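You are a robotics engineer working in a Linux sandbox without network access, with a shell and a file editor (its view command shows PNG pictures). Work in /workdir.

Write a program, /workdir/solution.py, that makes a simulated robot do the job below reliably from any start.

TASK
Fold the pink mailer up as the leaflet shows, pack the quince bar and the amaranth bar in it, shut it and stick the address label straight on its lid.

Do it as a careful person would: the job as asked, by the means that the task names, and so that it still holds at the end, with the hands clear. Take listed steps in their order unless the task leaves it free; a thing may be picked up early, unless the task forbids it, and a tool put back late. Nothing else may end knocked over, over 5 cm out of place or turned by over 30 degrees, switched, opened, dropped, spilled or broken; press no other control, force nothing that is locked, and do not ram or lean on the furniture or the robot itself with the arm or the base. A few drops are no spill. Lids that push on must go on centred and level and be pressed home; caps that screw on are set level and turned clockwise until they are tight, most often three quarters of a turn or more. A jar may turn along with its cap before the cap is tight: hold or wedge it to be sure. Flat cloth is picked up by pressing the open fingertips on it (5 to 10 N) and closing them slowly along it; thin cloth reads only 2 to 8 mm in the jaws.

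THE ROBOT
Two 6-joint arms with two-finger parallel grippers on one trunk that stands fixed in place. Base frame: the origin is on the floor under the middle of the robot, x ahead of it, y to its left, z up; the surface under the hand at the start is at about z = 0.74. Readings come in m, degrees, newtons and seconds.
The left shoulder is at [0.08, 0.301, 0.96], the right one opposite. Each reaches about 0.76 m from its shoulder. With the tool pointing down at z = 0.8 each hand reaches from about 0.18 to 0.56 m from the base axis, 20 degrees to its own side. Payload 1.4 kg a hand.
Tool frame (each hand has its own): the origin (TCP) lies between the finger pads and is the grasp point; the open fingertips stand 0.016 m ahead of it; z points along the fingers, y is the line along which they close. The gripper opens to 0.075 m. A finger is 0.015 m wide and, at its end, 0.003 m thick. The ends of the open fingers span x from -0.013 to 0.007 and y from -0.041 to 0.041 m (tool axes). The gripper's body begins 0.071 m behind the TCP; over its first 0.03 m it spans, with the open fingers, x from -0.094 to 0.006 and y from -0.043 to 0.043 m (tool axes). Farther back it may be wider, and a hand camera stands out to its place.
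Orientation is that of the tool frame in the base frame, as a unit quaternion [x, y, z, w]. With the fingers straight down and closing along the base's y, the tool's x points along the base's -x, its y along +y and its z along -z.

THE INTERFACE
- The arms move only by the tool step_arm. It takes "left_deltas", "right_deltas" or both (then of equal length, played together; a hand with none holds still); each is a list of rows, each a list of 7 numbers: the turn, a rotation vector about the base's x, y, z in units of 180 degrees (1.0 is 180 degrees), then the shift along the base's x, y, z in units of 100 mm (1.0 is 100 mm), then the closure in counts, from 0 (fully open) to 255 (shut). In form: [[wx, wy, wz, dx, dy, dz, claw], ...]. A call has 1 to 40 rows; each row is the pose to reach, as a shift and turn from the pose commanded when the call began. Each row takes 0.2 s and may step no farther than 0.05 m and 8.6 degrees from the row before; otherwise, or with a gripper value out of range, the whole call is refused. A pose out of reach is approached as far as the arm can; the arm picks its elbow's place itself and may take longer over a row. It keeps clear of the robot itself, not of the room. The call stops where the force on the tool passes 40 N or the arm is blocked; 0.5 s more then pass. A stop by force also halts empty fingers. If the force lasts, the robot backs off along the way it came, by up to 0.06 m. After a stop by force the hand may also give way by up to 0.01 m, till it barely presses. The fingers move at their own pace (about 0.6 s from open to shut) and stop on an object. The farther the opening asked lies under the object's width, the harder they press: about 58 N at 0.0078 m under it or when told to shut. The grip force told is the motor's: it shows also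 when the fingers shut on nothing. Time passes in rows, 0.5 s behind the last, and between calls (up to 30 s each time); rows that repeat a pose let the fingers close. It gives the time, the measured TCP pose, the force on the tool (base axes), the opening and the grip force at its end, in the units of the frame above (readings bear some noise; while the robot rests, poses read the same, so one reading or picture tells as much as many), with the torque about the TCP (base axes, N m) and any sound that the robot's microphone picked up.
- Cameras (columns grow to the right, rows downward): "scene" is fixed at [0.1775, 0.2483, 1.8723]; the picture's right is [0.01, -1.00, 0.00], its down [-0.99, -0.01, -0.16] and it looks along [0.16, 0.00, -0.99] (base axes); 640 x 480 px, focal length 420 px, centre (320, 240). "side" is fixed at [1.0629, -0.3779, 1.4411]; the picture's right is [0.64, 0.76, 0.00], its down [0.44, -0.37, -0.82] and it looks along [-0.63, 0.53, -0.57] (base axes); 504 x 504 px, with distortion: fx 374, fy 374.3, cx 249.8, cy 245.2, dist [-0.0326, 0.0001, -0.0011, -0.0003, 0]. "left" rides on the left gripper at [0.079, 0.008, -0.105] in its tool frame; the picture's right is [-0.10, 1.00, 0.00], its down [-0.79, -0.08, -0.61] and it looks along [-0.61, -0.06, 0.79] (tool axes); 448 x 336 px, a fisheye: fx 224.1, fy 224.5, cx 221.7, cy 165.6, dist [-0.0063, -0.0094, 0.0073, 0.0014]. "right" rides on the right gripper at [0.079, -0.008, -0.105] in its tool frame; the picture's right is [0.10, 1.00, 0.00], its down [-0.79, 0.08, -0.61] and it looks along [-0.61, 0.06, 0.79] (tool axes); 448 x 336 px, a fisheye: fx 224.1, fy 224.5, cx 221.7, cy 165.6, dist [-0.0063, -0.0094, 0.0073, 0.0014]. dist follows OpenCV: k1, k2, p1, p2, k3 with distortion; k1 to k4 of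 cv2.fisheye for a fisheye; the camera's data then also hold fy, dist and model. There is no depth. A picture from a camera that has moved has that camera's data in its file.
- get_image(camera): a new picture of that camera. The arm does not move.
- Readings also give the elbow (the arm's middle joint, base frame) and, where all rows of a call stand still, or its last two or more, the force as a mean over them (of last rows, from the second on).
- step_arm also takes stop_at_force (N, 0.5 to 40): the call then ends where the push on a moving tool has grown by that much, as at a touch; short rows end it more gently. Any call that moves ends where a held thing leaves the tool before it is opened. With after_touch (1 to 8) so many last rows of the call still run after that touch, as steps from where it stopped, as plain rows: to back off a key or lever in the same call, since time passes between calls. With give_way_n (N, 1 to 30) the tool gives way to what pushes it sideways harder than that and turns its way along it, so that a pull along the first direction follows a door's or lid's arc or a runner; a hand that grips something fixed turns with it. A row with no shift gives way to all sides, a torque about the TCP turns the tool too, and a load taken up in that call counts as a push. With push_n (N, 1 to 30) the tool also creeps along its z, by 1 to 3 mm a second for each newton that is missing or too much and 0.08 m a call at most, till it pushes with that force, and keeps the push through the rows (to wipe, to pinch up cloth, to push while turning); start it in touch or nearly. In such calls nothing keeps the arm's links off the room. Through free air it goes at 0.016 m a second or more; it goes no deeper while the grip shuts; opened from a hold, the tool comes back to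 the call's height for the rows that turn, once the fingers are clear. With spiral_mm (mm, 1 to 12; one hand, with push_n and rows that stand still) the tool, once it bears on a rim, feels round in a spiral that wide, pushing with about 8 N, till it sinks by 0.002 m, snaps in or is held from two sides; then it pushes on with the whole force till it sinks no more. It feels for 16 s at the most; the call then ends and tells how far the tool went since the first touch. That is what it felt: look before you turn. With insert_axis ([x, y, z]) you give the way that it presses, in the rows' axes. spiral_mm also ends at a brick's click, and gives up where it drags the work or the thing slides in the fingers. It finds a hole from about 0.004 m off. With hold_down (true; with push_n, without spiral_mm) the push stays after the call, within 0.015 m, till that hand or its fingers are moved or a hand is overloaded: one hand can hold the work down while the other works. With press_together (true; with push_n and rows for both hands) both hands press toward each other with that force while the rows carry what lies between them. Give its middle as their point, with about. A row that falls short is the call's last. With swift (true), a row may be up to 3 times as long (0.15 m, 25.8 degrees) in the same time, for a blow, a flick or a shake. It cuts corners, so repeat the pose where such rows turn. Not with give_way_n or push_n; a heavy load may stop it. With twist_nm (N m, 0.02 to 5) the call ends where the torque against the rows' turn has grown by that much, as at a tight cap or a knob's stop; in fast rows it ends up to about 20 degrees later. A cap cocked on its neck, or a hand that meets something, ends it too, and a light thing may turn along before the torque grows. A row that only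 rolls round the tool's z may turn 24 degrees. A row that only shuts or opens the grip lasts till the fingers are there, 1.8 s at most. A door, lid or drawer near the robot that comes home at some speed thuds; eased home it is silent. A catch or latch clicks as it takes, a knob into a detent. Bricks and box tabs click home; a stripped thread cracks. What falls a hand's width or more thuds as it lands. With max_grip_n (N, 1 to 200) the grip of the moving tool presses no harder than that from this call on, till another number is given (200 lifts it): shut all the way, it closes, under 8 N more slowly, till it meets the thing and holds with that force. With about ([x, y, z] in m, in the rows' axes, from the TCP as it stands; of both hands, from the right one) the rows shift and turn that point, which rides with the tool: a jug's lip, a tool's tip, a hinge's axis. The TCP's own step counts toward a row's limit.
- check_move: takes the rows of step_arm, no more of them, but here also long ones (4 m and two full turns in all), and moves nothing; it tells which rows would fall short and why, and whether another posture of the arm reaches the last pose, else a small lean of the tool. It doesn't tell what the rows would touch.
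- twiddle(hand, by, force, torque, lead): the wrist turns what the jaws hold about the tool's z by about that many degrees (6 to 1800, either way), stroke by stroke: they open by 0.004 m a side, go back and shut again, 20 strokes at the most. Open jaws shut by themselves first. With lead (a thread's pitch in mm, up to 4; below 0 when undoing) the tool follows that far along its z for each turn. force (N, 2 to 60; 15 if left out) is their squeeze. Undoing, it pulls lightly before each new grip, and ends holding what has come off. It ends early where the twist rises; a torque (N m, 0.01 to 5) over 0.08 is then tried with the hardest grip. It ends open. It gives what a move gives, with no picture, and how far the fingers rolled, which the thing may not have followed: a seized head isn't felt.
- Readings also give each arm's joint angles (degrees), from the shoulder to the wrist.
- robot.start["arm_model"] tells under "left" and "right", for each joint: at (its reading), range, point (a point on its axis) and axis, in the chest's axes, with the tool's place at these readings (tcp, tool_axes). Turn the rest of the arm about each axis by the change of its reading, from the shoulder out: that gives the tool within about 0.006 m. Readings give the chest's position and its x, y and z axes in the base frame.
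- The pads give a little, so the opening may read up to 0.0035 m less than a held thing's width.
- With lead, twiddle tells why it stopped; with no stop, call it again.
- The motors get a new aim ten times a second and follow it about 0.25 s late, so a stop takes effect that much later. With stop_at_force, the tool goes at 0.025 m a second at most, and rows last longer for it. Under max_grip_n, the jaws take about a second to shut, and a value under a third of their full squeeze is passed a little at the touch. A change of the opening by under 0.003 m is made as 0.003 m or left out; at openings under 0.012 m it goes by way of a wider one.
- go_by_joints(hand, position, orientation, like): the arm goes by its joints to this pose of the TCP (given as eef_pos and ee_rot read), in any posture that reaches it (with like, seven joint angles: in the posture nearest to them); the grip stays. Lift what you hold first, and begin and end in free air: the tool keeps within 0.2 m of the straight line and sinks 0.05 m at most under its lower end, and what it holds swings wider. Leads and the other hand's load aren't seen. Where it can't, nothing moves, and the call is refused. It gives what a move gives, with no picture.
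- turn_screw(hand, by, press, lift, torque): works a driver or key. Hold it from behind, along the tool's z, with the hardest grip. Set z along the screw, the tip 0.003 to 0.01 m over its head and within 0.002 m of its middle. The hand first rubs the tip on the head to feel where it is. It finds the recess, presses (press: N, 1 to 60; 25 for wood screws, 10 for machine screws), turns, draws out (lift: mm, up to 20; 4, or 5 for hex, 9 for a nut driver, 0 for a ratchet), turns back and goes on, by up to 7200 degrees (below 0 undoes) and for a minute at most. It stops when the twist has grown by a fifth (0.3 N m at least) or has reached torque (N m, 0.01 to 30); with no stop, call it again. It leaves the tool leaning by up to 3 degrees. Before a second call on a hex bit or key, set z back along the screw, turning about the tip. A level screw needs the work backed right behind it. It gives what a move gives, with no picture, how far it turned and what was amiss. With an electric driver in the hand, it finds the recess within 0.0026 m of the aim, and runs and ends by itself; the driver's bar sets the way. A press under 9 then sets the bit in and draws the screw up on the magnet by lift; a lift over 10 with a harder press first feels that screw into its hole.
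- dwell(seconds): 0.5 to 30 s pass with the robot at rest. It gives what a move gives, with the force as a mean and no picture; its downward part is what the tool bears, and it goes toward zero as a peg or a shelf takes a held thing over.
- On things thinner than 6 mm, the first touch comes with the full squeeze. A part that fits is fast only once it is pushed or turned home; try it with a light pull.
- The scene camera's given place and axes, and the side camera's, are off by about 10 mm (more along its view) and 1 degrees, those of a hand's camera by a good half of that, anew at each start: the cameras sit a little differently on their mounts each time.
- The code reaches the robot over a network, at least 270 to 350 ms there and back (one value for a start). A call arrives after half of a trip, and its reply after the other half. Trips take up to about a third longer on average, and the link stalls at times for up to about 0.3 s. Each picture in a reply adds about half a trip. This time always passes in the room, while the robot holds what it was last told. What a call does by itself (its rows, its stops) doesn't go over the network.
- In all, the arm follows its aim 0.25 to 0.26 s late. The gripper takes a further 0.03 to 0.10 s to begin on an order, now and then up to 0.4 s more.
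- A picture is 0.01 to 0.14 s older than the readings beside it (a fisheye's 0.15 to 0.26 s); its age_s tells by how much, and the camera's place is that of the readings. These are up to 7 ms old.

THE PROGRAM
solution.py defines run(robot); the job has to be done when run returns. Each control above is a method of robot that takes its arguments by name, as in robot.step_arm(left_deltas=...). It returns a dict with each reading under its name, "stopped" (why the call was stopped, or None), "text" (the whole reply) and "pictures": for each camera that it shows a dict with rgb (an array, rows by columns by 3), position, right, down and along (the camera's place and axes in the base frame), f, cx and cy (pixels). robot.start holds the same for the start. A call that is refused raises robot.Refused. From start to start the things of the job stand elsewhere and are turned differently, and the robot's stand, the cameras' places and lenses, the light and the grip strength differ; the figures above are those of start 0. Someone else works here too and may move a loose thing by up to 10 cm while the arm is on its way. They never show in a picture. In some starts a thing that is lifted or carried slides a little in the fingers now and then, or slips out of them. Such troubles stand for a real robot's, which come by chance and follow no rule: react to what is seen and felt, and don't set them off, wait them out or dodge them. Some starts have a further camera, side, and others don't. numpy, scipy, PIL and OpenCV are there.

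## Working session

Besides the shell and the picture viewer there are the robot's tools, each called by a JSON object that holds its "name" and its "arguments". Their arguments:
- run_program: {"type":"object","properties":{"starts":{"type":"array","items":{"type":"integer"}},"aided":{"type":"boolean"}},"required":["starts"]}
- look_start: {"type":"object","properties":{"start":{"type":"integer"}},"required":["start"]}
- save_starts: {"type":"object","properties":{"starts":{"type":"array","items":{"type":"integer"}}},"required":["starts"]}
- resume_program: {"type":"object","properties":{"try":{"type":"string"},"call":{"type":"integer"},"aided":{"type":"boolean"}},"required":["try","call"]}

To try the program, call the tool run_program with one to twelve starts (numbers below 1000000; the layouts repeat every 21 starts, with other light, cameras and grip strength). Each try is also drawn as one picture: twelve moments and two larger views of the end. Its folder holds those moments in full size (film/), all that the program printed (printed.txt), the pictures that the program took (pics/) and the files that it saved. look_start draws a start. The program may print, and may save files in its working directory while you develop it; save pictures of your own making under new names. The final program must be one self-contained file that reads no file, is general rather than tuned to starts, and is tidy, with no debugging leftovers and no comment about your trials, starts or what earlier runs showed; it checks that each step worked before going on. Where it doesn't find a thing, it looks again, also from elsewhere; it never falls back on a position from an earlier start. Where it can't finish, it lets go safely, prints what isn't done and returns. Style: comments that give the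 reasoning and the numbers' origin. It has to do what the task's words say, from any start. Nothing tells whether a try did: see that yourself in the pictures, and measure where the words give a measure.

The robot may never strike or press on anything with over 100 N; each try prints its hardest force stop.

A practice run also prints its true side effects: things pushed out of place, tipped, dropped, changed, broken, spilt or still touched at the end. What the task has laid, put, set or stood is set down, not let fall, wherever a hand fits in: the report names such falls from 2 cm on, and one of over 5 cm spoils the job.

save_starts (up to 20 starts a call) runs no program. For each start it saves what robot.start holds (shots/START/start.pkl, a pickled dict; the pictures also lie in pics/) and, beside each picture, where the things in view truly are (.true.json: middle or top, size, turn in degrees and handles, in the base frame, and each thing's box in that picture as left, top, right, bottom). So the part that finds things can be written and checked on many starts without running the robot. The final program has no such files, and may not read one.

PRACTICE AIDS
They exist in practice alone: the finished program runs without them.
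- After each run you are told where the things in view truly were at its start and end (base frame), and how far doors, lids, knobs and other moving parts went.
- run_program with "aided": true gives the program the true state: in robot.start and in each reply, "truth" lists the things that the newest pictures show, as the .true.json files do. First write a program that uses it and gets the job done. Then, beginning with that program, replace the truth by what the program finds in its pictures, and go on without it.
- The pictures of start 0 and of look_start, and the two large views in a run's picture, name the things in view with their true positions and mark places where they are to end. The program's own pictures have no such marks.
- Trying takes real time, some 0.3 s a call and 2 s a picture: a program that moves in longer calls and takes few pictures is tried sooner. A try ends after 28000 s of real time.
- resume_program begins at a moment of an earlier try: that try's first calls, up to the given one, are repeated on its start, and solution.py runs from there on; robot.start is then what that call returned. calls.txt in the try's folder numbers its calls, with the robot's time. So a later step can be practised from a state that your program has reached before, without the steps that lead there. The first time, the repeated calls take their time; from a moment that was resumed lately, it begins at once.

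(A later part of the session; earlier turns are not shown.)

```bash
cd /workdir; ls; wc -l *.py; cat lib.py
```

```text
__pycache__
cal_2.pkl
calib.py
cam.py
dry.py
kin.py
lib.py
log.txt
model.py
mont.py
opt.py
pics
runs
shape.py
shots
solution.py
start0
steps.py
tmp
   75 calib.py
   21 cam.py
   46 dry.py
   64 kin.py
  189 lib.py
  109 model.py
   14 mont.py
   39 opt.py
   40 shape.py
    9 solution.py
  237 steps.py
  843 total
import numpy as np, cv2, pickle
from kin import *
np.set_printoptions(suppress=True,precision=4,linewidth=200)
def print(*a):
    with open('log.txt','a') as f: f.write(' '.join(map(str,a))+'\n')
HANDS=('left','right')
def tool(az,tilt=0,roll=0):
    """fingers lean by tilt toward azimuth az (deg); camera on the back/low side at roll 0"""
    e=np.array([np.cos(np.radians(az)),np.sin(np.radians(az)),0]);t=np.radians(tilt)
    z=-Z*np.cos(t)+e*np.sin(t); x=-e*np.cos(t)-Z*np.sin(t)
    return frame(z,x)@rot(Z,roll)
def rv(R): return np.degrees(Rot.from_matrix(R).as_rotvec())
class Bot:
    def __init__(s,robot):
        s.r=robot; s.last=robot.start; s.n=0
        if 'left_eef_pos' not in s.last: s.last=robot.dwell(seconds=0.5)
        s.cmd={h:s.pose(h) for h in HANDS}
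        s.claw={h:(0 if s.last[h+'_width']>0.07 else 255 if s.last[h+'_gripper_force']>5 else int(255*(1-s.last[h+'_width']/0.075))) for h in HANDS}
    def pose(s,h):
        return np.array(s.last[h+'_eef_pos']),Rot.from_quat(s.last[h+'_ee_rot']).as_matrix()
    def force(s,h): return np.array(s.last.get(h+'_mean force',s.last[h+'_wrist_force']))
    def rows(s,paths,**kw):
        """paths: hand -> list of (p,R,claw) absolute command poses"""
        n=max(len(v) for v in paths.values())
        for k in range(0,n,40):
            a={};end={}
            for h,v in paths.items():
                v=(v+[v[-1]]*n)[:n][k:k+40]; p0,R0=s.cmd[h]
                a[h+'_deltas']=[[*map(float,rv(R@R0.T)/180),*map(float,(p-p0)*10),int(round(c))] for p,R,c in v]
                end[h]=v[-1]
            s.last=s.r.step_arm(**a,**kw)
            for h in paths:
                s.cmd[h]=end[h][:2]; s.claw[h]=end[h][2]
            pickle.dump([(h,s.cmd[h],s.pose(h),s.last[h+'_wrist_force'],s.last[h+'_torque']) for h in paths],open('data.pkl','ab'))
            s.heard=getattr(s,'heard','')+str(s.last.get('heard',''))
            odd=[k+': '+str(v) for k,v in s.last.items() if not k.startswith(('left_','right_','chest')) and 'joints allow' not in k and not k.startswith('stop') and k not in ('stopped','text','time','truth','pictures','heard')]
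            if odd: print('  note:',str(odd).replace('approached as far as the arm can','')[:170])
            if s.last['stopped'] or 'out of reach' in s.last['text']:
                if s.last['stopped']: print('  stopped:',s.last['stopped'][:500])
                for h in (HANDS if s.last['stopped'] else paths): s.cmd[h]=s.pose(h)
                return False
        return True
    def line(s,h,pts,v=0.1,w=35):
        """pts: list of (p,R,claw) with None=keep"""
        p0,R0=s.cmd[h];c0=s.claw[h];out=[]
        for q in pts:
            q=list(q)+[None]*3
            p=p0 if q[0] is None else np.array(q[0],float);R=R0 if q[1] is None else q[1];c=c0 if q[2] is None else q[2]
            d=rv(R@R0.T)
            n=max(1,int(np.ceil(max(np.linalg.norm(p-p0)/(v*.2),np.linalg.norm(d)/(w*.2),abs(c-c0)/64))))
            for k in range(1,n+1):
                t=k/n; out.append((p0+(p-p0)*t,Rot.from_rotvec(np.radians(d*t)).as_matrix()@R0,c0+(c-c0)*t))
            p0,R0,c0=p,R,c
        return out
    def go(s,h,*pts,v=0.1,w=35,**kw):
        return s.rows({h:s.line(h,pts,v,w)},**kw)
    def go2(s,l,r,v=0.1,w=35,**kw):
        return s.rows({'left':s.line('left',l,v,w),'right':s.line('right',r,v,w)},**kw)
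    def show(s,tag='',hands=HANDS):
        for h in hands:
            p,R=s.pose(h)
            print(tag,h[0],'p',p,'err',((p-s.cmd[h][0])*1000).round(1),rv(R@s.cmd[h][1].T).round(1),'F',s.force(h).round(1),'w',s.last[h+'_width'])
    def pic(s,cam,name=None):
        r=s.r.get_image(camera=cam); p=r['pictures'][cam]; s.truth=r.get('truth')
        if name:
            cv2.imwrite(f'{name}.png',p['rgb'][...,::-1]); pickle.dump((p,{k:v for k,v in s.last.items() if k!='pictures'},s.truth),open(f'{name}.pkl','wb'))
        return p
    def angles(s,tag=''):
        T=s.last.get('truth') or []
        print(tag,{t['name'][12:]:t['now'] for t in T if abs(t.get('now',0))>0.5},[(t['centre'],t['yaw'],t['tilt']) for t in T if t['name']=='pink mailer'])

def az(a): return np.array([np.cos(np.radians(a)),np.sin(np.radians(a)),0])
def lean(a,tilt,cam):
    """fingers lean toward azimuth a by tilt; before leaning the camera stands toward azimuth cam"""
    return rot(np.cross(az(a),Z),tilt)@frame(-Z,az(cam))
def tcp(tip,R,y=0.0):
    return np.array(tip)-R@np.array([0,y,0.016])
class Box:
    def __init__(s,T):
        m=[t for t in T if t['name']=='pink mailer'][0]; i=[t for t in T if t['name']=='pink mailer inside'][0]
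        s.c=np.array([*m['centre'][:2],0.74]); s.yaw=m['yaw']
        if (np.array(i['top'])-m['centre'])@az(s.yaw+90)<0: s.yaw+=180
    def __call__(s,x,y,z=0): return s.c+az(s.yaw)*x+az(s.yaw+90)*y+Z*z

from calib import *
TIP=np.array([0.001,0,0.016])
class TBot(Bot):
    """works on fingertip points in true coordinates"""
    def __init__(s,robot,cal=None):
        s.F={h:np.zeros(3) for h in HANDS}
        super().__init__(robot); s.C=Calib()
        if cal: s.C.arm,s.C.scene,s.st=pickle.load(open(cal,'rb'))
        s.goal={h:s.tip(h) for h in HANDS}
    def tip(s,h):
        p,R=s.C.true(h,s.pose(h)); return p+R@TIP,R
    def B(s,x,y,z=0): return box_pose(s.st)[0]+box_pose(s.st)[1]@np.array([x,y,z])/1000
    def inB(s,p): return (p-box_pose(s.st)[0])@box_pose(s.st)[1]*1000
    def RB(s,a,tilt,cam): return lean(a+s.st['yaw'],tilt,cam+s.st['yaw'])
    def mv(s,left=None,right=None,v=0.1,w=35,**kw):
        paths={};ends={}
        for h,pts in (('left',left),('right',right)):
            if not pts: continue
            keep=s.cmd[h]; s.cmd[h]=s.goal[h]; L=s.line(h,pts,v,w); s.cmd[h]=keep
            ends[h]=L[-1][:2]
            paths[h]=[(*s.C.read(h,(p-R@TIP,R)),c) for p,R,c in L]
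            m=min(margin(h,p,R) for p,R,c in paths[h])
            if m<4: print('  low margin',h,round(m))
        ok=s.rows(paths,**kw)
        for h in paths: s.goal[h]=ends[h] if ok else s.tip(h)
        return ok
    def say(s,tag='',hands=HANDS):
        T=s.last.get('truth') or []; m=[t for t in T if t['name']=='pink mailer']
        out=[]
        for h in hands:
            q=s.inB(s.tip(h)[0]); e=q-s.inB(s.goal[h][0]); F=s.force(h)@box_pose(s.st)[1]; f=lambda v:','.join(str(int(round(x))) for x in v)
            if q[2]<200 and np.hypot(*q[:2])<330: out.append(f"{h[0]} {f(q)}"+(f" e{f(e)}" if abs(e).max()>4.5 else '')+(f" F{f(F)}" if np.linalg.norm(F)>9 and not np.any(s.F[h]) else ''))
        s.seen=getattr(s,'seen',{}); ang=[]
        for t in T:
            k=t['name'][12:].replace('left ','L').replace('right ','R').replace(' wall','').replace('front ear','fear').replace('back ear','bear').replace('lid wing','wing')
            if 'now' in t and abs(t['now']-s.seen.get(k,0))>2.5: s.seen[k]=t['now']; ang.append(f"{k}={t['now']:.0f}")
        snd=[f'{k}:{v}' for k,v in s.last.items() if 'sound' in k or 'hear' in k]; off=''
        if m:
            d=s.inB(np.array(m[0]['centre'])); dy=(m[0]['yaw']-s.st['yaw']+90)%180-90
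            if max(abs(d[:2]).max()-1.5,abs(dy),m[0]['tilt'])>2.5: off=f"box off {d[0]:.0f},{d[1]:.0f} yaw {dy:.0f} tilt {m[0]['tilt']}"
        print(f"#{s.ncall}",tag,*out,*ang,*snd,off); pickle.dump((s.st,s.cmd,s.claw,s.goal,s.ncall,s.F),open(f'{s.ncall}.state','wb'))
        if m and getattr(s,'guard',True) and m[0]['tilt']<20 and (abs(d[:2]).max()>18 or abs(dy)>12) and tag!='carried': raise SystemExit
class Counted:
    def __init__(s,r): s._r=r; s.start=r.start; s.Refused=r.Refused; s.n=0
    def __getattr__(s,k):
        def f(**kw): s.n+=1; return getattr(s._r,k)(**kw)
        return f
TBot.ncall=property(lambda s:getattr(s.r,'n',0))
def sc(a): return np.cos(np.radians(a)),np.sin(np.radians(a))

def fit_state(views,st,free,reaches=(12,8,5,3,3),sd=None):
    """views: [(pic,pose)]; fits the named entries of st to the silhouettes"""
    unit_=np.array([1e-3 if k in 'xy' else 1. for k in free]); x0=np.array([st.get(k,0) for k in free])/unit_; x=x0.copy()
    sd=np.array([30. if k in 'xy' else 20. for k in free])
    S=lambda x:{**st,**dict(zip(free,x*unit_))}
    for reach in reaches:
        obs=[]
        for pic,pose in views:
            nm,loc,n,u=silhouette(pic,pose,S(x)); d=find_edges(pic,u,n,reach); ok=~np.isnan(d)
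            obs.append((pic,pose,nm[ok],loc[ok],n[ok],u[ok]+n[ok]*d[ok,None]))
        f=lambda x:np.concatenate([((project(pic,world_points(S(x),nm,loc),pose)-tg)*n).sum(1) for pic,pose,nm,loc,n,tg in obs]+[(x-x0)/sd*reach/6])
        x,r,H=gauss_newton(f,x,reach/6,2)
    return S(x),len(r)-len(x),np.median(abs(r))
def truth_pose(b):
    T=b.truth or []; m=[t for t in T if t['name']=='pink mailer']
    return (m[0]['centre'][:2],m[0]['yaw'],m[0]['tilt']) if m else None
def relook(b,free=('x','y','yaw'),name=None,reaches=(12,8,5,3,3)):
    pic=b.pic('scene',name); st,n,res=fit_state([(pic,b.C.camera('scene',pic))],b.st,free,reaches); b.st=st
    ang={t['name'][12:].replace('left ','L').replace('right ','R').replace(' wall',''):round(t['now']) for t in b.truth or [] if abs(t.get('now',0))>1}
    print(f'#{b.ncall} look',*[f"{k}={st[k]*(1000 if k in 'xy' else 1):.0f}" for k in free],n,round(res,2),'T',truth_pose(b))
def save(b,name): pickle.dump((b.st,b.cmd,b.claw,b.goal,b.ncall,b.F),open(name+'.state','wb')); print('saved',name,'at call',b.ncall)
def load(b,path): b.st,b.cmd,b.claw,b.goal,b.r.n,b.F=(*pickle.load(open(path,'rb')),b.F)[:6]

STIFF=np.array([220,260,170,14,16,11.])
def loaded(h,p,R,F,at):
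    """the pose to command so that the point `at` pushes with F while the tool stays at (p,R)"""
    if not np.any(F): return p,R
    q=ik(h,p,R); A,P,_,_=chain(h,q)
    return chain(h,q+np.degrees(np.cross(A,at-P)@F/STIFF))[2:]
def _mv(s,left=None,right=None,v=0.1,w=40,**kw):
    if not hasattr(s,'F'): s.F={h:np.zeros(3) for h in HANDS}
    paths={};ends={}
    for h,pts in (('left',left),('right',right)):
        if not pts: continue
        now=(*s.goal[h],s.claw[h],s.F[h]); L=[]
        for q in pts:
            q=[a if b is None else b for a,b in zip(now,list(q)+[None]*3)]; q[0]=np.array(q[0],float); q[3]=np.array(q[3],float)
            d=rv(q[1]@now[1].T)
            n=max(1,int(np.ceil(max(np.linalg.norm(q[0]-now[0])/(v*.2),np.linalg.norm(d)/(w*.2),abs(q[2]-now[2])/64,np.linalg.norm(q[3]-now[3])/3)-1e-6)))
            for t in np.arange(1,n+1)/n:
                p,c,F=[now[i]+(q[i]-now[i])*t for i in (0,2,3)]; R=Rot.from_rotvec(np.radians(d*t)).as_matrix()@now[1]
                L.append((*loaded(h,*s.C.read(h,(p-R@TIP,R)),F,p),c))
            now=q
        ends[h]=now; last=s.cmd[h]; paths[h]=[]
        for p,R,c in L:
            d=rv(R@last[1].T); n=int(max(np.linalg.norm(p-last[0])/.049,np.linalg.norm(d)/8.5))+1
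            paths[h]+=[(last[0]+(p-last[0])*t,Rot.from_rotvec(np.radians(d*t)).as_matrix()@last[1],c) for t in np.arange(1,n+1)/n]; last=(p,R)
        M=[margin(h,p,R) for p,R,c in paths[h]]; k=int(np.argmin(M))
        if M[k]<5: q=ik(h,*paths[h][k][:2]); print('  low margin',h,round(M[k]),f'row {k}/{len(M)}',None if q is None else q.round(0))
    ok=s.rows(paths,**kw)
    for h in paths: s.goal[h]=tuple(ends[h][:2]) if ok else s.tip(h); s.F[h]=ends[h][3]*ok
    return ok
TBot.mv=_mv
TBot.V=lambda s,x,y,z:box_pose(s.st)[1]@np.array([x,y,z],float)
O=np.zeros(3)
```

```bash
cd /workdir; cat steps.py; cat solution.py
```

```text
from lib import *
from shape import *
PARK={"left":(np.array([0.24,0.52,0.95]),tool(50,5)),"right":(np.array([0.24,-0.52,0.95]),tool(-50,5))}
def heading(h,p): return np.degrees(np.arctan2(p[1]-0.3*SIDE[h],p[0]-0.06))
def natural(h,p,least=0,need=12):
    """most upright tool pose that reaches p"""
    for t in range(least,50,3):
        R=tool(heading(h,p),t); q=ik(h,p-R@TIP,R)
        if q is not None and min((q-LIM[:,0]).min(),(LIM[:,1]-q).min())>need and q[2]<150: return R,t
    return None,99
def low(R,opening=0):
    """how far the fingertip point must stand over a surface for the lowest corner to touch it"""
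    return -min((R@(np.array([x,y,0.016])-TIP))[2] for x in (-.005,.007) for y in (-.003-opening/2,.003+opening/2))
def park(b,*hands,up=0.06):
    hands=hands or HANDS
    if up: b.mv(**{h:[(b.goal[h][0]+Z*up,)] for h in hands},v=0.15)
    b.mv(**{h:swing(b,h,*PARK[h]) for h in hands},v=0.24,w=42)
def swing(b,h,p,R,claw=None):
    p0,R0=b.goal[h]; q0,q1=ik(h,p0-R0@TIP,R0),ik(h,p-R@TIP,R); out=[]
    n=int(max(np.linalg.norm(p-p0)/.035,np.linalg.norm(rv(R@R0.T))/6.5))+1
    for t in np.linspace(0,1,n+1)[1:]:
        _,_,c,M=chain(h,q0+(q1-q0)*t); c=c+M@TIP; c[2]=max(c[2],p0[2]+(p[2]-p0[2])*t); out.append((c,M,claw))
    return out
NOOKS=[(( 131.8, 53),( 1, 1)),(( 131.8,-53),( 1,-1)),((-131.8,-53),(-1,-1)),((-131.8, 53),(-1, 1)),((73,213),(1,.75)),((-73,213),(-1,.75))]
PAIRS=[(0,2),(1,3)]
def nook(pose,i,gap):
    p=(np.array(NOOKS[i][0])+gap*np.array(NOOKS[i][1]))/1000
    return np.array([pose[0],pose[1],TABLE])+rot(Z,pose[2])@[*p,0]
def blank_path(st,goal):
    hub=lambda yaw:(rot(Z,yaw)@[0,.045,0])[:2]
    c0=np.array([st['x'],st['y']])+hub(st['yaw']); c1=np.array(goal[:2])+hub(goal[2]); turn=(goal[2]-st['yaw']+180)%360-180
    P=[(c,st['yaw']) for c in np.linspace(c0,c1,int(np.linalg.norm(c1-c0)/.01)+2)]+[(c1,st['yaw']+a) for a in np.linspace(0,turn,int(abs(turn)/4)+2)]
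    return [(*(c-hub(a)),a) for c,a in P]
def cage_stroke(b,goal,edge=0.26):
    path=blank_path(b.st,goal); best=None
    for pair in PAIRS:
        for i,j in (pair,pair[::-1]):
            n=0; cost=0; off=[False,False]
            for k,pose in enumerate(path):
                l,r=nook(pose,i,7),nook(pose,j,7); d=l-r
                if abs(np.degrees(np.arctan2(d[0],d[1])))>72: break
                t=max(natural('left',l)[1],natural('right',r)[1])
                if t>25 or min(l[0],r[0])<0.24: break
                now=[p[0]<edge+0.015 for p in (l,r)]
                if any(o and not w for o,w in zip(off,now)): break
                off=now; n=k+1; cost=max(cost,t)
            if n and (best is None or n-cost/100>best[0]): best=(n-cost/100,n,i,j)
    _,n,i,j=best; path=path[:n]; idx={'left':i,'right':j}; print('stroke',best,np.round(path[-1],3))
    def wp(h,pose,gap,z):
        p=nook(pose,idx[h],gap); R=tool(heading(h,p),tilt[h]); return (p+Z*(z/1000+low(R)),R,255)
    tilt={h:max(natural(h,nook(q,idx[h],18))[1] for q in path) for h in HANDS}
    b.mv(**{h:[wp(h,path[0],18,100),wp(h,path[0],18,8)] for h in HANDS},v=0.15)
    b.mv(**{h:[wp(h,path[0],18,-3)] for h in HANDS},v=0.01); b.say('down')
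    b.mv(**{h:[wp(h,q,2,-3) for q in path] for h in HANDS},v=0.06); b.say('moved')
    b.mv(**{h:[wp(h,path[-1],20,-1),wp(h,path[-1],20,15)] for h in HANDS},v=0.04)
    park(b); b.st.update(zip(('x','y','yaw'),path[-1])); relook(b,reaches=(20,20,12,8,5,3,3))
def hold(b,h,p,R,depth=6):
    b.mv(**{h:swing(b,h,p+Z*0.1,R,255)+[(p+Z*(0.008+low(R)),)]},v=0.2,w=42)
    b.mv(**{h:[(p+Z*(low(R)-depth/1000),)]},v=0.012)
def resync(b,poses):
    for h,(p,R) in poses.items():
        b.goal[h]=(np.array(p),R); b.cmd[h]=b.C.read(h,(p-R@TIP,R))
def arc(hinge,n,r,A,off=(0,0)):
    """box points (mm) on an arc about a hinge point; n: horizontal direction of the flat panel"""
    return [np.array([*hinge,0.])+np.array([*n,0])*(r*sc(a)[0]+off[0])+Z*(r*sc(a)[1]+off[1]) for a in A]
def W(b,pts): return [(b.B(*p),) for p in pts]
def claw_of(mm): return int(round(255*(1-mm/75)))
def pad(R,opening):
    """from the middle of the fingertips to the lower finger's end, on its pad side"""
    return -np.sign(R[2,1])*R[:,1]*opening/2000
def edge_lift(b,h,hinge,n,L,R,opening=0,top=45,pre=14,probe=False):
    z0=low(R,opening/1000)*1000+pad(R,opening)[2]*1000; o=pad(R,opening); half=0 if opening else 3
    W=lambda pts:[(b.B(*p)-o,) for p in pts]; p=lambda d,z:b.B(*(np.array([*hinge,0.])+np.array([*n,0])*d+Z*z))-o
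    b.mv(**{h:swing(b,h,p(L+15,60),R,claw_of(opening))+[(p(L+15,z0+7),)]},v=0.2,w=42)
    b.mv(**{h:[(p(L+15,z0-3),)]},v=0.01)
    b.mv(**{h:[(p(L+half-pre,z0-3),)]},v=0.03); b.say('edge',[h])
    b.mv(**{h:W(arc(hinge,n,L-pre,(1,3,6,10,15),(half,z0)))},v=0.02); b.say('arc',[h])
    if probe: b.mv(**{h:W(arc(hinge,n,L+15,[10],(half,z0)))},v=0.05); return
    b.mv(**{h:W(arc(hinge,n,L-pre,range(20,top+1,5),(half,z0)))},v=0.04); b.say('arc',[h])
    b.mv(**{h:W(arc(hinge,n,L+12,[top,top-15],(half,z0)))},v=0.05); b.say('off',[h])
def angle(b,name):
    m=[t['now'] for t in b.last.get('truth') or [] if t['name']=='pink mailer '+name]
    return m[0] if m else None
def hold(b,h,p,R,N=20):
    b.mv(**{h:swing(b,h,p+Z*0.1,R,255)+[(p+Z*(0.008+low(R)),)]},v=0.2,w=42)
    b.mv(**{h:[(p+Z*(low(R)-.001),),(None,None,None,-Z*N)]},v=0.012)
def probe(b,h,hinge,n,L,R,opening,N,name,A=(4,8,12),down=5,pic=None):
    z0=low(R,opening/1000)*1000+pad(R,opening)[2]*1000; o=pad(R,opening); half=0 if opening else 3
    p=lambda d,z:b.B(*(np.array([*hinge,0.])+np.array([*n,0])*d+Z*z))-o; u=-b.V(*n,0)
    b.mv(**{h:[(p(L+12,18),R,claw_of(opening),O),(p(L+12,z0+4),)]},v=0.08)
    b.mv(**{h:[(p(L+12,z0),),(None,None,None,-Z*down)]},v=0.012)
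    b.mv(**{h:[(p(L+half,z0),None,None,-Z*down+u*3),(None,None,None,-Z*down+u*N)]},v=0.03); out=[]
    rd=lambda:f"{(b.inB(b.tip(h)[0]+o)[:2]-hinge)@n-L:.1f},{b.inB(b.tip(h)[0]+o)[2]-z0:.1f} F{(b.force(h)@box_pose(b.st)[1])[:2]@n:.0f},{b.force(h)[2]:.0f}"
    out.append(rd())
    for a in A:
        c,s=sc(a); b.mv(**{h:[(p(L*c+half,z0+L*s),None,None,N*(u*c-Z*s))]},v=0.02); out.append(rd()+f" a={angle(b,name)}")
    b.mv(**{h:[(None,None,None,O),(p(L+12,max(18,L*s)),)]},v=0.08)
    return ' | '.join(out)
def strut(b,h,hinge,n,L,R,opening,N,A,down=7,v=0.03,back=0.6,wait=0):
    g=[k for k in HANDS if k!=h][0]; F0=b.F[g].copy()
    z0=low(R,opening/1000)*1000+pad(R,opening)[2]*1000; o=pad(R,opening); half=0 if opening else 3
    p=lambda d,z:b.B(*(np.array([*hinge,0.])+np.array([*n,0])*d+Z*z))-o; u=-b.V(*n,0)
    b.mv(**{h:swing(b,h,p(L+14,50),R,claw_of(opening))+[(p(L+14,z0+6),)]},v=0.2)
    b.mv(**{h:[(p(L+14,z0),),(None,None,None,-Z*down)]},v=0.012)
    b.mv(**{h:[(p(L+half,z0),None,None,-Z*down+u*3),(None,None,None,-Z*down+u*N),(None,None,None,-Z*2+u*N),(None,)],g:[(None,None,None,F0-u*N*back)]},v=0.03); b.say('edge')
    for part in A:
        b.mv(**{h:[(p(L*sc(a)[0]+half,z0+L*sc(a)[1]),None,None,N*(u*sc(a)[0]-Z*sc(a)[1])) for a in part]},v=v); b.say('arc')
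    if wait: b.last=b.r.dwell(seconds=wait); b.say('wait',[h])
    b.mv(**{h:[(None,None,None,O),(b.goal[h][0]-u*0.035,)],g:[(None,None,None,F0)]},v=0.08); b.say('off')
def unhold(b,h,up=0.05): b.mv(**{h:[(None,None,None,O),(b.goal[h][0]+Z*up,)]},v=0.08)

def face(H,n,r,a,off=4.5):
    """box point (mm) just off the underside of a panel at angle a; H: hinge point, n: flat direction"""
    c,s=sc(a); return np.array([*H,1.5])+np.array([*n,0])*(r*c+off*s)+Z*(r*s-off*c)
def normal(b,n,a): c,s=sc(a); return b.V(*(-np.array(n)*s),c)
def sweep(b,H,n,r,A,N=4,R=None): return [(b.B(*face(H,n,r,a)),R,None,normal(b,n,a)*N) for a in A]
def felt(b,h,H,n):
    q=b.inB(b.tip(h)[0]); d=(q[:2]-H)@n; z=q[2]-1.5
    return np.degrees(np.arctan2(z,d)+np.arcsin(4.5/np.hypot(d,z)))
def span(a,b,step=8): return np.linspace(a,b,int(abs(b-a)/step)+2)
def overfold(b,h,H,n,r,top,dwell=7):
    for aim,N in ((150,8),(152,12),(152,16)):
        b.mv(**{h:sweep(b,H,n,r,[aim],N)},v=0.04)
        if felt(b,h,H,n)>151: break
    b.last=b.r.dwell(seconds=dwell); b.say(f'over {felt(b,h,H,n):.0f}')
def on(st,name,x,y,off=4.5):
    """world point just off a panel's outer face at blank coordinates x,y (mm), and the way that folds it"""
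    R,t=panel_poses(st)[name]; return R@np.array([x,y,-off])/1000+t,R[:,2]
def mir(s,a,t,c): return (a,t,c) if s>0 else (180-a,t,180-c)
def carry(b,h,goal,x=-35,cam=180):
    """pinch the front wall from above and set the box down at goal"""
    p=b.B(x,-51.5,42); R=b.RB(0,10,cam); up=-R[:,2]
    b.mv(**{h:swing(b,h,p+up*0.07+Z*0.02,R,claw_of(44))},v=0.2); b.mv(**{h:[(p+up*0.04,),(p,),(None,None,255),(None,)]},v=0.08); b.say('pinch',[h]); print(b.last[h+'_width'])
    rel=compose(inverse(box_pose(b.st)),(p,R)); now=np.array([b.st[k] for k in ('x','y','yaw')]); d=np.array(goal)-now; d[2]=(d[2]+180)%360-180
    P=[compose(box_pose(dict(zip(('x','y','yaw'),now+d*t))),rel) for t in np.linspace(0,1,9)]
    b.mv(**{h:[(p+Z*0.006,R) for p,R in P]+[P[-1]]},v=0.08,w=30); b.say('carried',[h])
    b.st.update(zip(('x','y','yaw'),now+d)); p,R=P[-1]
    b.mv(**{h:[(None,None,claw_of(44)),(None,),(p-R[:,2]*0.08,)]},v=0.08)
def upright(b,s,lam): return rot(b.V(0,s,0),lam)@b.RB(90,20,270)
def brace(b,s,**other):
    g=HANDS[s<0]
    b.mv(**{g:swing(b,g,b.B(-55*s,-45,130),upright(b,-s,10),255)+[(b.B(-38*s,-14,14),)]},**other,v=0.2)
    b.mv(**{g:[(b.B(-36*s,-12,3),),(None,None,None,-Z*14)]},v=0.03); b.say('held')
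def unbrace(b,s): b.mv(**{HANDS[s<0]:[(None,None,None,O),(b.B(-55*s,-45,130),)]},v=0.15)
def ears(b,s):
    h=HANDS[s>0]; B=lambda x,y,z:b.B(s*x,y,z); att=lambda *a:b.RB(*mir(s,*a)); S='R' if s>0 else 'L'
    brace(b,s,**{h:swing(b,h,B(170,-92,100),att(180,48,270),255)})
    for name,sg in (('fear'+S,-1),('bear'+S,1)):
        def wp(a,off=4.5,N=3):
            wall='front' if sg<0 else 'back'; p,n=on({**b.st,name:a,wall:b.st[wall]+(63-b.st[wall])*np.clip(a/40-2.5,0,1)},name,s*121,sg*72,off); az_=180-30*np.clip(a/110,0,1)
            return (p,att(az_,48,az_+90),None,n*N)
        p,R,_,_=wp(0,30)
        b.mv(**{h:([(B(190,-20,60),),(B(180,92,60),R)] if sg>0 else [])+[(p-R[:,2]*0.04,R),(p,)]},v=0.15)
        b.mv(**{h:[wp(a) for a in span(0,147+7*sg,12)]},v=0.08); b.say(name)
        b.last=b.r.dwell(seconds=5)
        p,R,_,_=wp(60,10)
        b.mv(**{h:[wp(a,N=0) for a in span(147+7*sg,80,15)]+[(p,),(p-R[:,2]*0.05,)]},v=0.1); b.say('off',[h]); b.st.update({name:88,'front' if sg<0 else 'back':68})
def walls(b):
    B=b.B
    hold(b,'left',B(25,75,3),b.RB(-75,25,180),17); b.say('hold')
    strut(b,'right',(30,51.5),(0,-1),167,b.RB(90,6,180),60,10,[(1,*range(4,53,4))],v=.12,down=9,wait=2)
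    b.mv(right=[(B(30,-160,70),),(B(30,-160,18),b.RB(86,45,180),255),(B(30,-88,18),)],v=0.1); b.say('prop')
    unhold(b,'left',0.08)
    b.mv(left=[(B(45,12,85),b.RB(-70,25,180))]); b.mv(left=[(B(45,12,3),),(None,None,None,-Z*16)],v=0.04); b.say('base')
    F=((30,-51.5),(0,-1)); K=((0,51.5),(0,1))
    b.mv(right=sweep(b,*F,50,span(25,48)),v=0.08); b.say('front')
    b.mv(right=sweep(b,*F,50,span(48,20),0)+[(B(30,-140,20),),(B(30,-140,70),),(B(-40,-85,70),b.RB(80,47,170)),(B(-40,-36,14),)],v=0.12)
    b.mv(right=[(B(-40,-32,5),),(None,None,None,-Z*17)],v=0.03); b.say('held')
    b.mv(left=[(None,None,None,O),(B(30,50,110),),(B(10,150,160),),(B(0,320,140),b.RB(-55,62,205)),(B(0,300,45),b.RB(-68,66,195))],v=0.2)
    b.st.update(front=22,back=18); relook(b,('x','y','yaw','front','back'),'V')
    b.mv(left=[(B(0,250,45),)]+[p for a,r in ((20,205),(28,195),(40,160),(52,135),(58,95),(64,52)) for p in sweep(b,*K,r,[a],200/r)],v=0.1); b.say('spiral')
    b.mv(left=sweep(b,*K,52,span(68,85))+sweep(b,*K,52,[92],R=b.RB(-76,55,192))+sweep(b,*K,52,[100],R=b.RB(-85,42,190))+sweep(b,*K,52,span(108,135)),v=0.08); b.say('back')
    overfold(b,'left',*K,52,138)
    b.mv(left=sweep(b,*K,52,span(135,100),0)+sweep(b,*K,52,[80],0,R=b.RB(-76,55,192))+[(B(10,130,45),),(B(10,160,80),)],v=0.1); b.say('off')
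    b.st.update(back=78); unhold(b,'right',0.06); RH=b.RB(-40,6,180)
    b.mv(right=[(B(40,-150,70),b.RB(88,48,170)),(B(40,-150,14),)],left=[(B(-40,170,180),b.RB(-50,40,170)),(B(-60,110,255),b.RB(-35,30,160)),(B(-40,10,255),),(B(-25,0,130),RH),(B(-25,22,14),)],v=0.15)
    b.mv(left=[(B(-25,24,3),),(None,None,None,-Z*16)],v=0.03); b.say('held')
    F=((35,-51.5),(0,-1))
    b.mv(right=[(B(35,-100,14),)]+sweep(b,*F,48,span(25,133)),v=0.08); b.say('front')
    overfold(b,'right',*F,48,135)
    b.mv(right=sweep(b,*F,48,span(133,70),0)+[(B(35,-110,50),),(B(35,-130,90),)],v=0.1)
    unhold(b,'left',0.1); b.st.update(front=80); b.mv(left=[(B(-40,0,170),b.RB(-35,15,170)),(B(-50,0,255),b.RB(-35,30,160)),(B(-80,140,255),)],v=0.15); park(b,up=0)
def square(b,s):
    h=HANDS[s>0]; B=lambda x,y,z:b.B(s*x,y,z); att=lambda *a:b.RB(*mir(s,*a))
    K=((s*78,51.5),(0,1)); F=((s*80,-57),(0,-1))
    b.mv(**{h:[(B(190,40,50),att(180,62,270)),(B(170,92,40),),(B(78,92,36),)]},v=0.15)
    b.mv(**{h:sweep(b,*K,40,[70,80,94],3)},v=0.05); b.say('back')
    b.mv(**{h:sweep(b,*K,40,[70],0)+[(B(78,92,36),),(B(170,92,40),),(B(190,-20,60),),(B(150,-80,60),att(176,48,268)),(B(80,-85,38),)]},v=0.15)
    b.mv(**{h:sweep(b,*F,40,[70,80,94],3)},v=0.05); b.say('front')
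    b.mv(**{h:sweep(b,*F,40,[70],0)+[(B(80,-85,38),),(B(170,-75,70),)]},v=0.15); b.say('off'); b.st.update(front=86,back=86)
def side(b,s):
    h=HANDS[s>0]; B=lambda x,y,z:b.B(s*x,y,z); att=lambda *a:b.RB(*mir(s,*a)); y=-18
    strut(b,h,(s*88.3,-25),(s,0),139.5,att(180,6,270),60,10,[(1,*range(4,41,4))],v=.12,down=8)
    R=upright(b,s,55); z0=low(R)*1000+2
    b.mv(**{h:[(B(250,y,70),),(B(250,y,22),R,255),(B(245,y,z0+6),)]},v=0.12)
    z=z0-(b.tip(h)[0]-b.goal[h][0])[2]*1000
    b.mv(**{h:[(B(238,y,z),),(B(218,y,z),),(B(201,y,22),upright(b,s,48))]},v=0.04); b.say('under')
    b.mv(**{h:sweep(b,(s*88.3,y),(s,0),113,span(20,88),2)},v=0.1); b.say('up')
    def wp(beta,r,lam,w,N=4):
        c,n=sc(beta); lead=np.array([86-r*c+3*n,y,69+r*n+3*c]); mid=lead+(w/2)*np.array([sc(lam)[0],0,-sc(lam)[1]])
        return (B(*mid),upright(b,s,lam),claw_of(w),b.V(-s*n,0,-c)*N)
    for part in ([(80,45,45,0),(70,45,40,22),(60,45,35,40),(40,44,40,60),(20,42,45,68)],[(0,42,32,58),(-15,42,24,52),(-30,42,15,46)],[(-45,42,8,38),(-58,44,0,32)]):
        b.mv(**{h:[wp(*q) for q in part]},v=0.05); b.say('roll')
    seat(b,s)
def seat(b,s):
    h=HANDS[s>0]; B=lambda x,y,z:b.B(s*x,y,z); y=-16; b.heard=''
    for grip in (12,16,20):
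        b.mv(**{h:[(B(77,y,30),upright(b,s,0),claw_of(34),O),(B(77,y,16),)]},v=0.05); tri(b,'low',s)
        b.mv(**{h:[(B(84,y,17),None,255),(None,),(None,)]},v=0.03); tri(b,'hard',s)
        if b.last[h+'_width']<0.006: raise SystemExit
        if b.last[h+'_width']>0.012: continue
        b.mv(**{h:[(None,None,claw_of(22)),(None,),(B(83,y,28),)]},v=0.03); tri(b,'open',s)
        b.mv(**{h:[(B(84,y,28),None,255),(None,),(None,),(None,)]},max_grip_n=grip); tri(b,'soft',s)
        b.mv(**{h:[(B(84,y,20),None,None,-Z*12),(None,)]},v=0.008); b.say('drag'); tri(b,grip,s); print(b.force(h))
        b.mv(**{h:[(B(84,y,22),None,claw_of(26),O)]},v=0.05,max_grip_n=200); tri(b,'open',s)
        b.mv(**{h:[(B(85,y,90),)]},v=0.1)
        if 'click' in b.heard: return
        b.mv(**{h:[(B(75,y,95),upright(b,s,55),255),(B(65,y,76),)]},v=0.1)
        b.mv(**{h:[(B(64,y,66),None,None,-Z*14)]},v=0.02); b.say('press'); tri(b,'press',s)
        b.mv(**{h:[(B(65,y,70),None,None,O),(B(75,y,100),)]},v=0.05); b.say('off'); tri(b,'off',s)
        if 'click' in b.heard: return
        b.mv(**{h:[(B(80,y,95),upright(b,s,0),claw_of(50)),(B(76,y,50),)]},v=0.1)
    raise SystemExit
def shut(st,S): st.update({'outer'+S:90,'top'+S:90,'inner'+S:90,'fear'+S:90,'bear'+S:90,'front':89,'back':89})
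def clear(b,**kw):
    b.mv(**{h:[(b.B(s*abs(b.inB(b.goal[h][0])[0]),-45,130),None,None,O),(b.B(s*210,-55,150),)] for h,s in zip(HANDS,(-1,1))},v=0.15); park(b,up=0)
def pack(b,c,yaw,floor,thick):
    h='left'; a=min((yaw,yaw+180),key=lambda a:abs((a-heading(h,c))%360-180)); R=lean(a+180,10,a); p=np.array([c[0],c[1],TABLE+0.006])
    b.mv(left=swing(b,h,p+Z*0.1,R,0)+[(p+Z*0.03,)],v=0.2); b.mv(left=[(p,)],v=0.05)
    b.mv(left=[(None,None,255)]+[(None,)]*3,max_grip_n=18); print('grip',b.last['left_width'],b.last['left_gripper_force'])
    RB=b.RB(0,10,180); q=b.B(0,-5,floor+6)
    b.mv(left=[(p+Z*0.13,)]+[(b.B(-210,-35,130),RB),(b.B(0,-20,110),),(b.B(0,-8,85),),(q+Z*0.02,)],v=0.15); b.say('over')
    b.mv(left=[(q,)],v=0.02); b.say('down'); print(b.force(h))
    b.mv(left=[(None,None,claw_of(55)),(None,),(q+Z*0.02,),(b.B(0,-20,110),),(b.B(-210,-35,130),)],v=0.12,max_grip_n=200); b.say('out')
    print([(t['name'],b.inB(np.array(t['centre'])).round(),t['yaw'],t['tilt']) for t in b.last.get('truth') or [] if 'bar' in t['name']])
def tri(b,tag,s=1):
    print('  ',tag,[angle(b,HANDS[s>0]+' '+k) for k in ('outer wall','wall top','inner wall')],angle(b,'front wall'),angle(b,'back wall'),b.last[HANDS[s>0]+'_width'],b.last[HANDS[s>0]+'_gripper_force'])
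import sys; sys.path.insert(0,'/workdir')
from steps import *
def run(robot):
    b=TBot(Counted(robot),'/workdir/cal_2.pkl'); B=b.B
    load(b,'/workdir/runs/036_start2/71.state'); b.st['x']+=.003
    ears(b,-1); unbrace(b,-1); ears(b,1); square(b,1); side(b,1); shut(b.st,'R')
    b.mv(right=[(B(130,-45,130),)]); unbrace(b,1); b.mv(left=[(B(-200,-40,130),)],v=0.15); brace(b,-1)
    side(b,-1); shut(b.st,'L'); clear(b); relook(b,('x','y','yaw','lid'),'S2'); b.st['x']+=.002; b.say('S2')
    pack(b,(0.356,0.467),0,3,20); pack(b,(0.49,0.466),0,23,18); park(b,up=0); relook(b,('x','y','yaw','lid'),'P'); b.st['x']+=.002; b.say('P')
```

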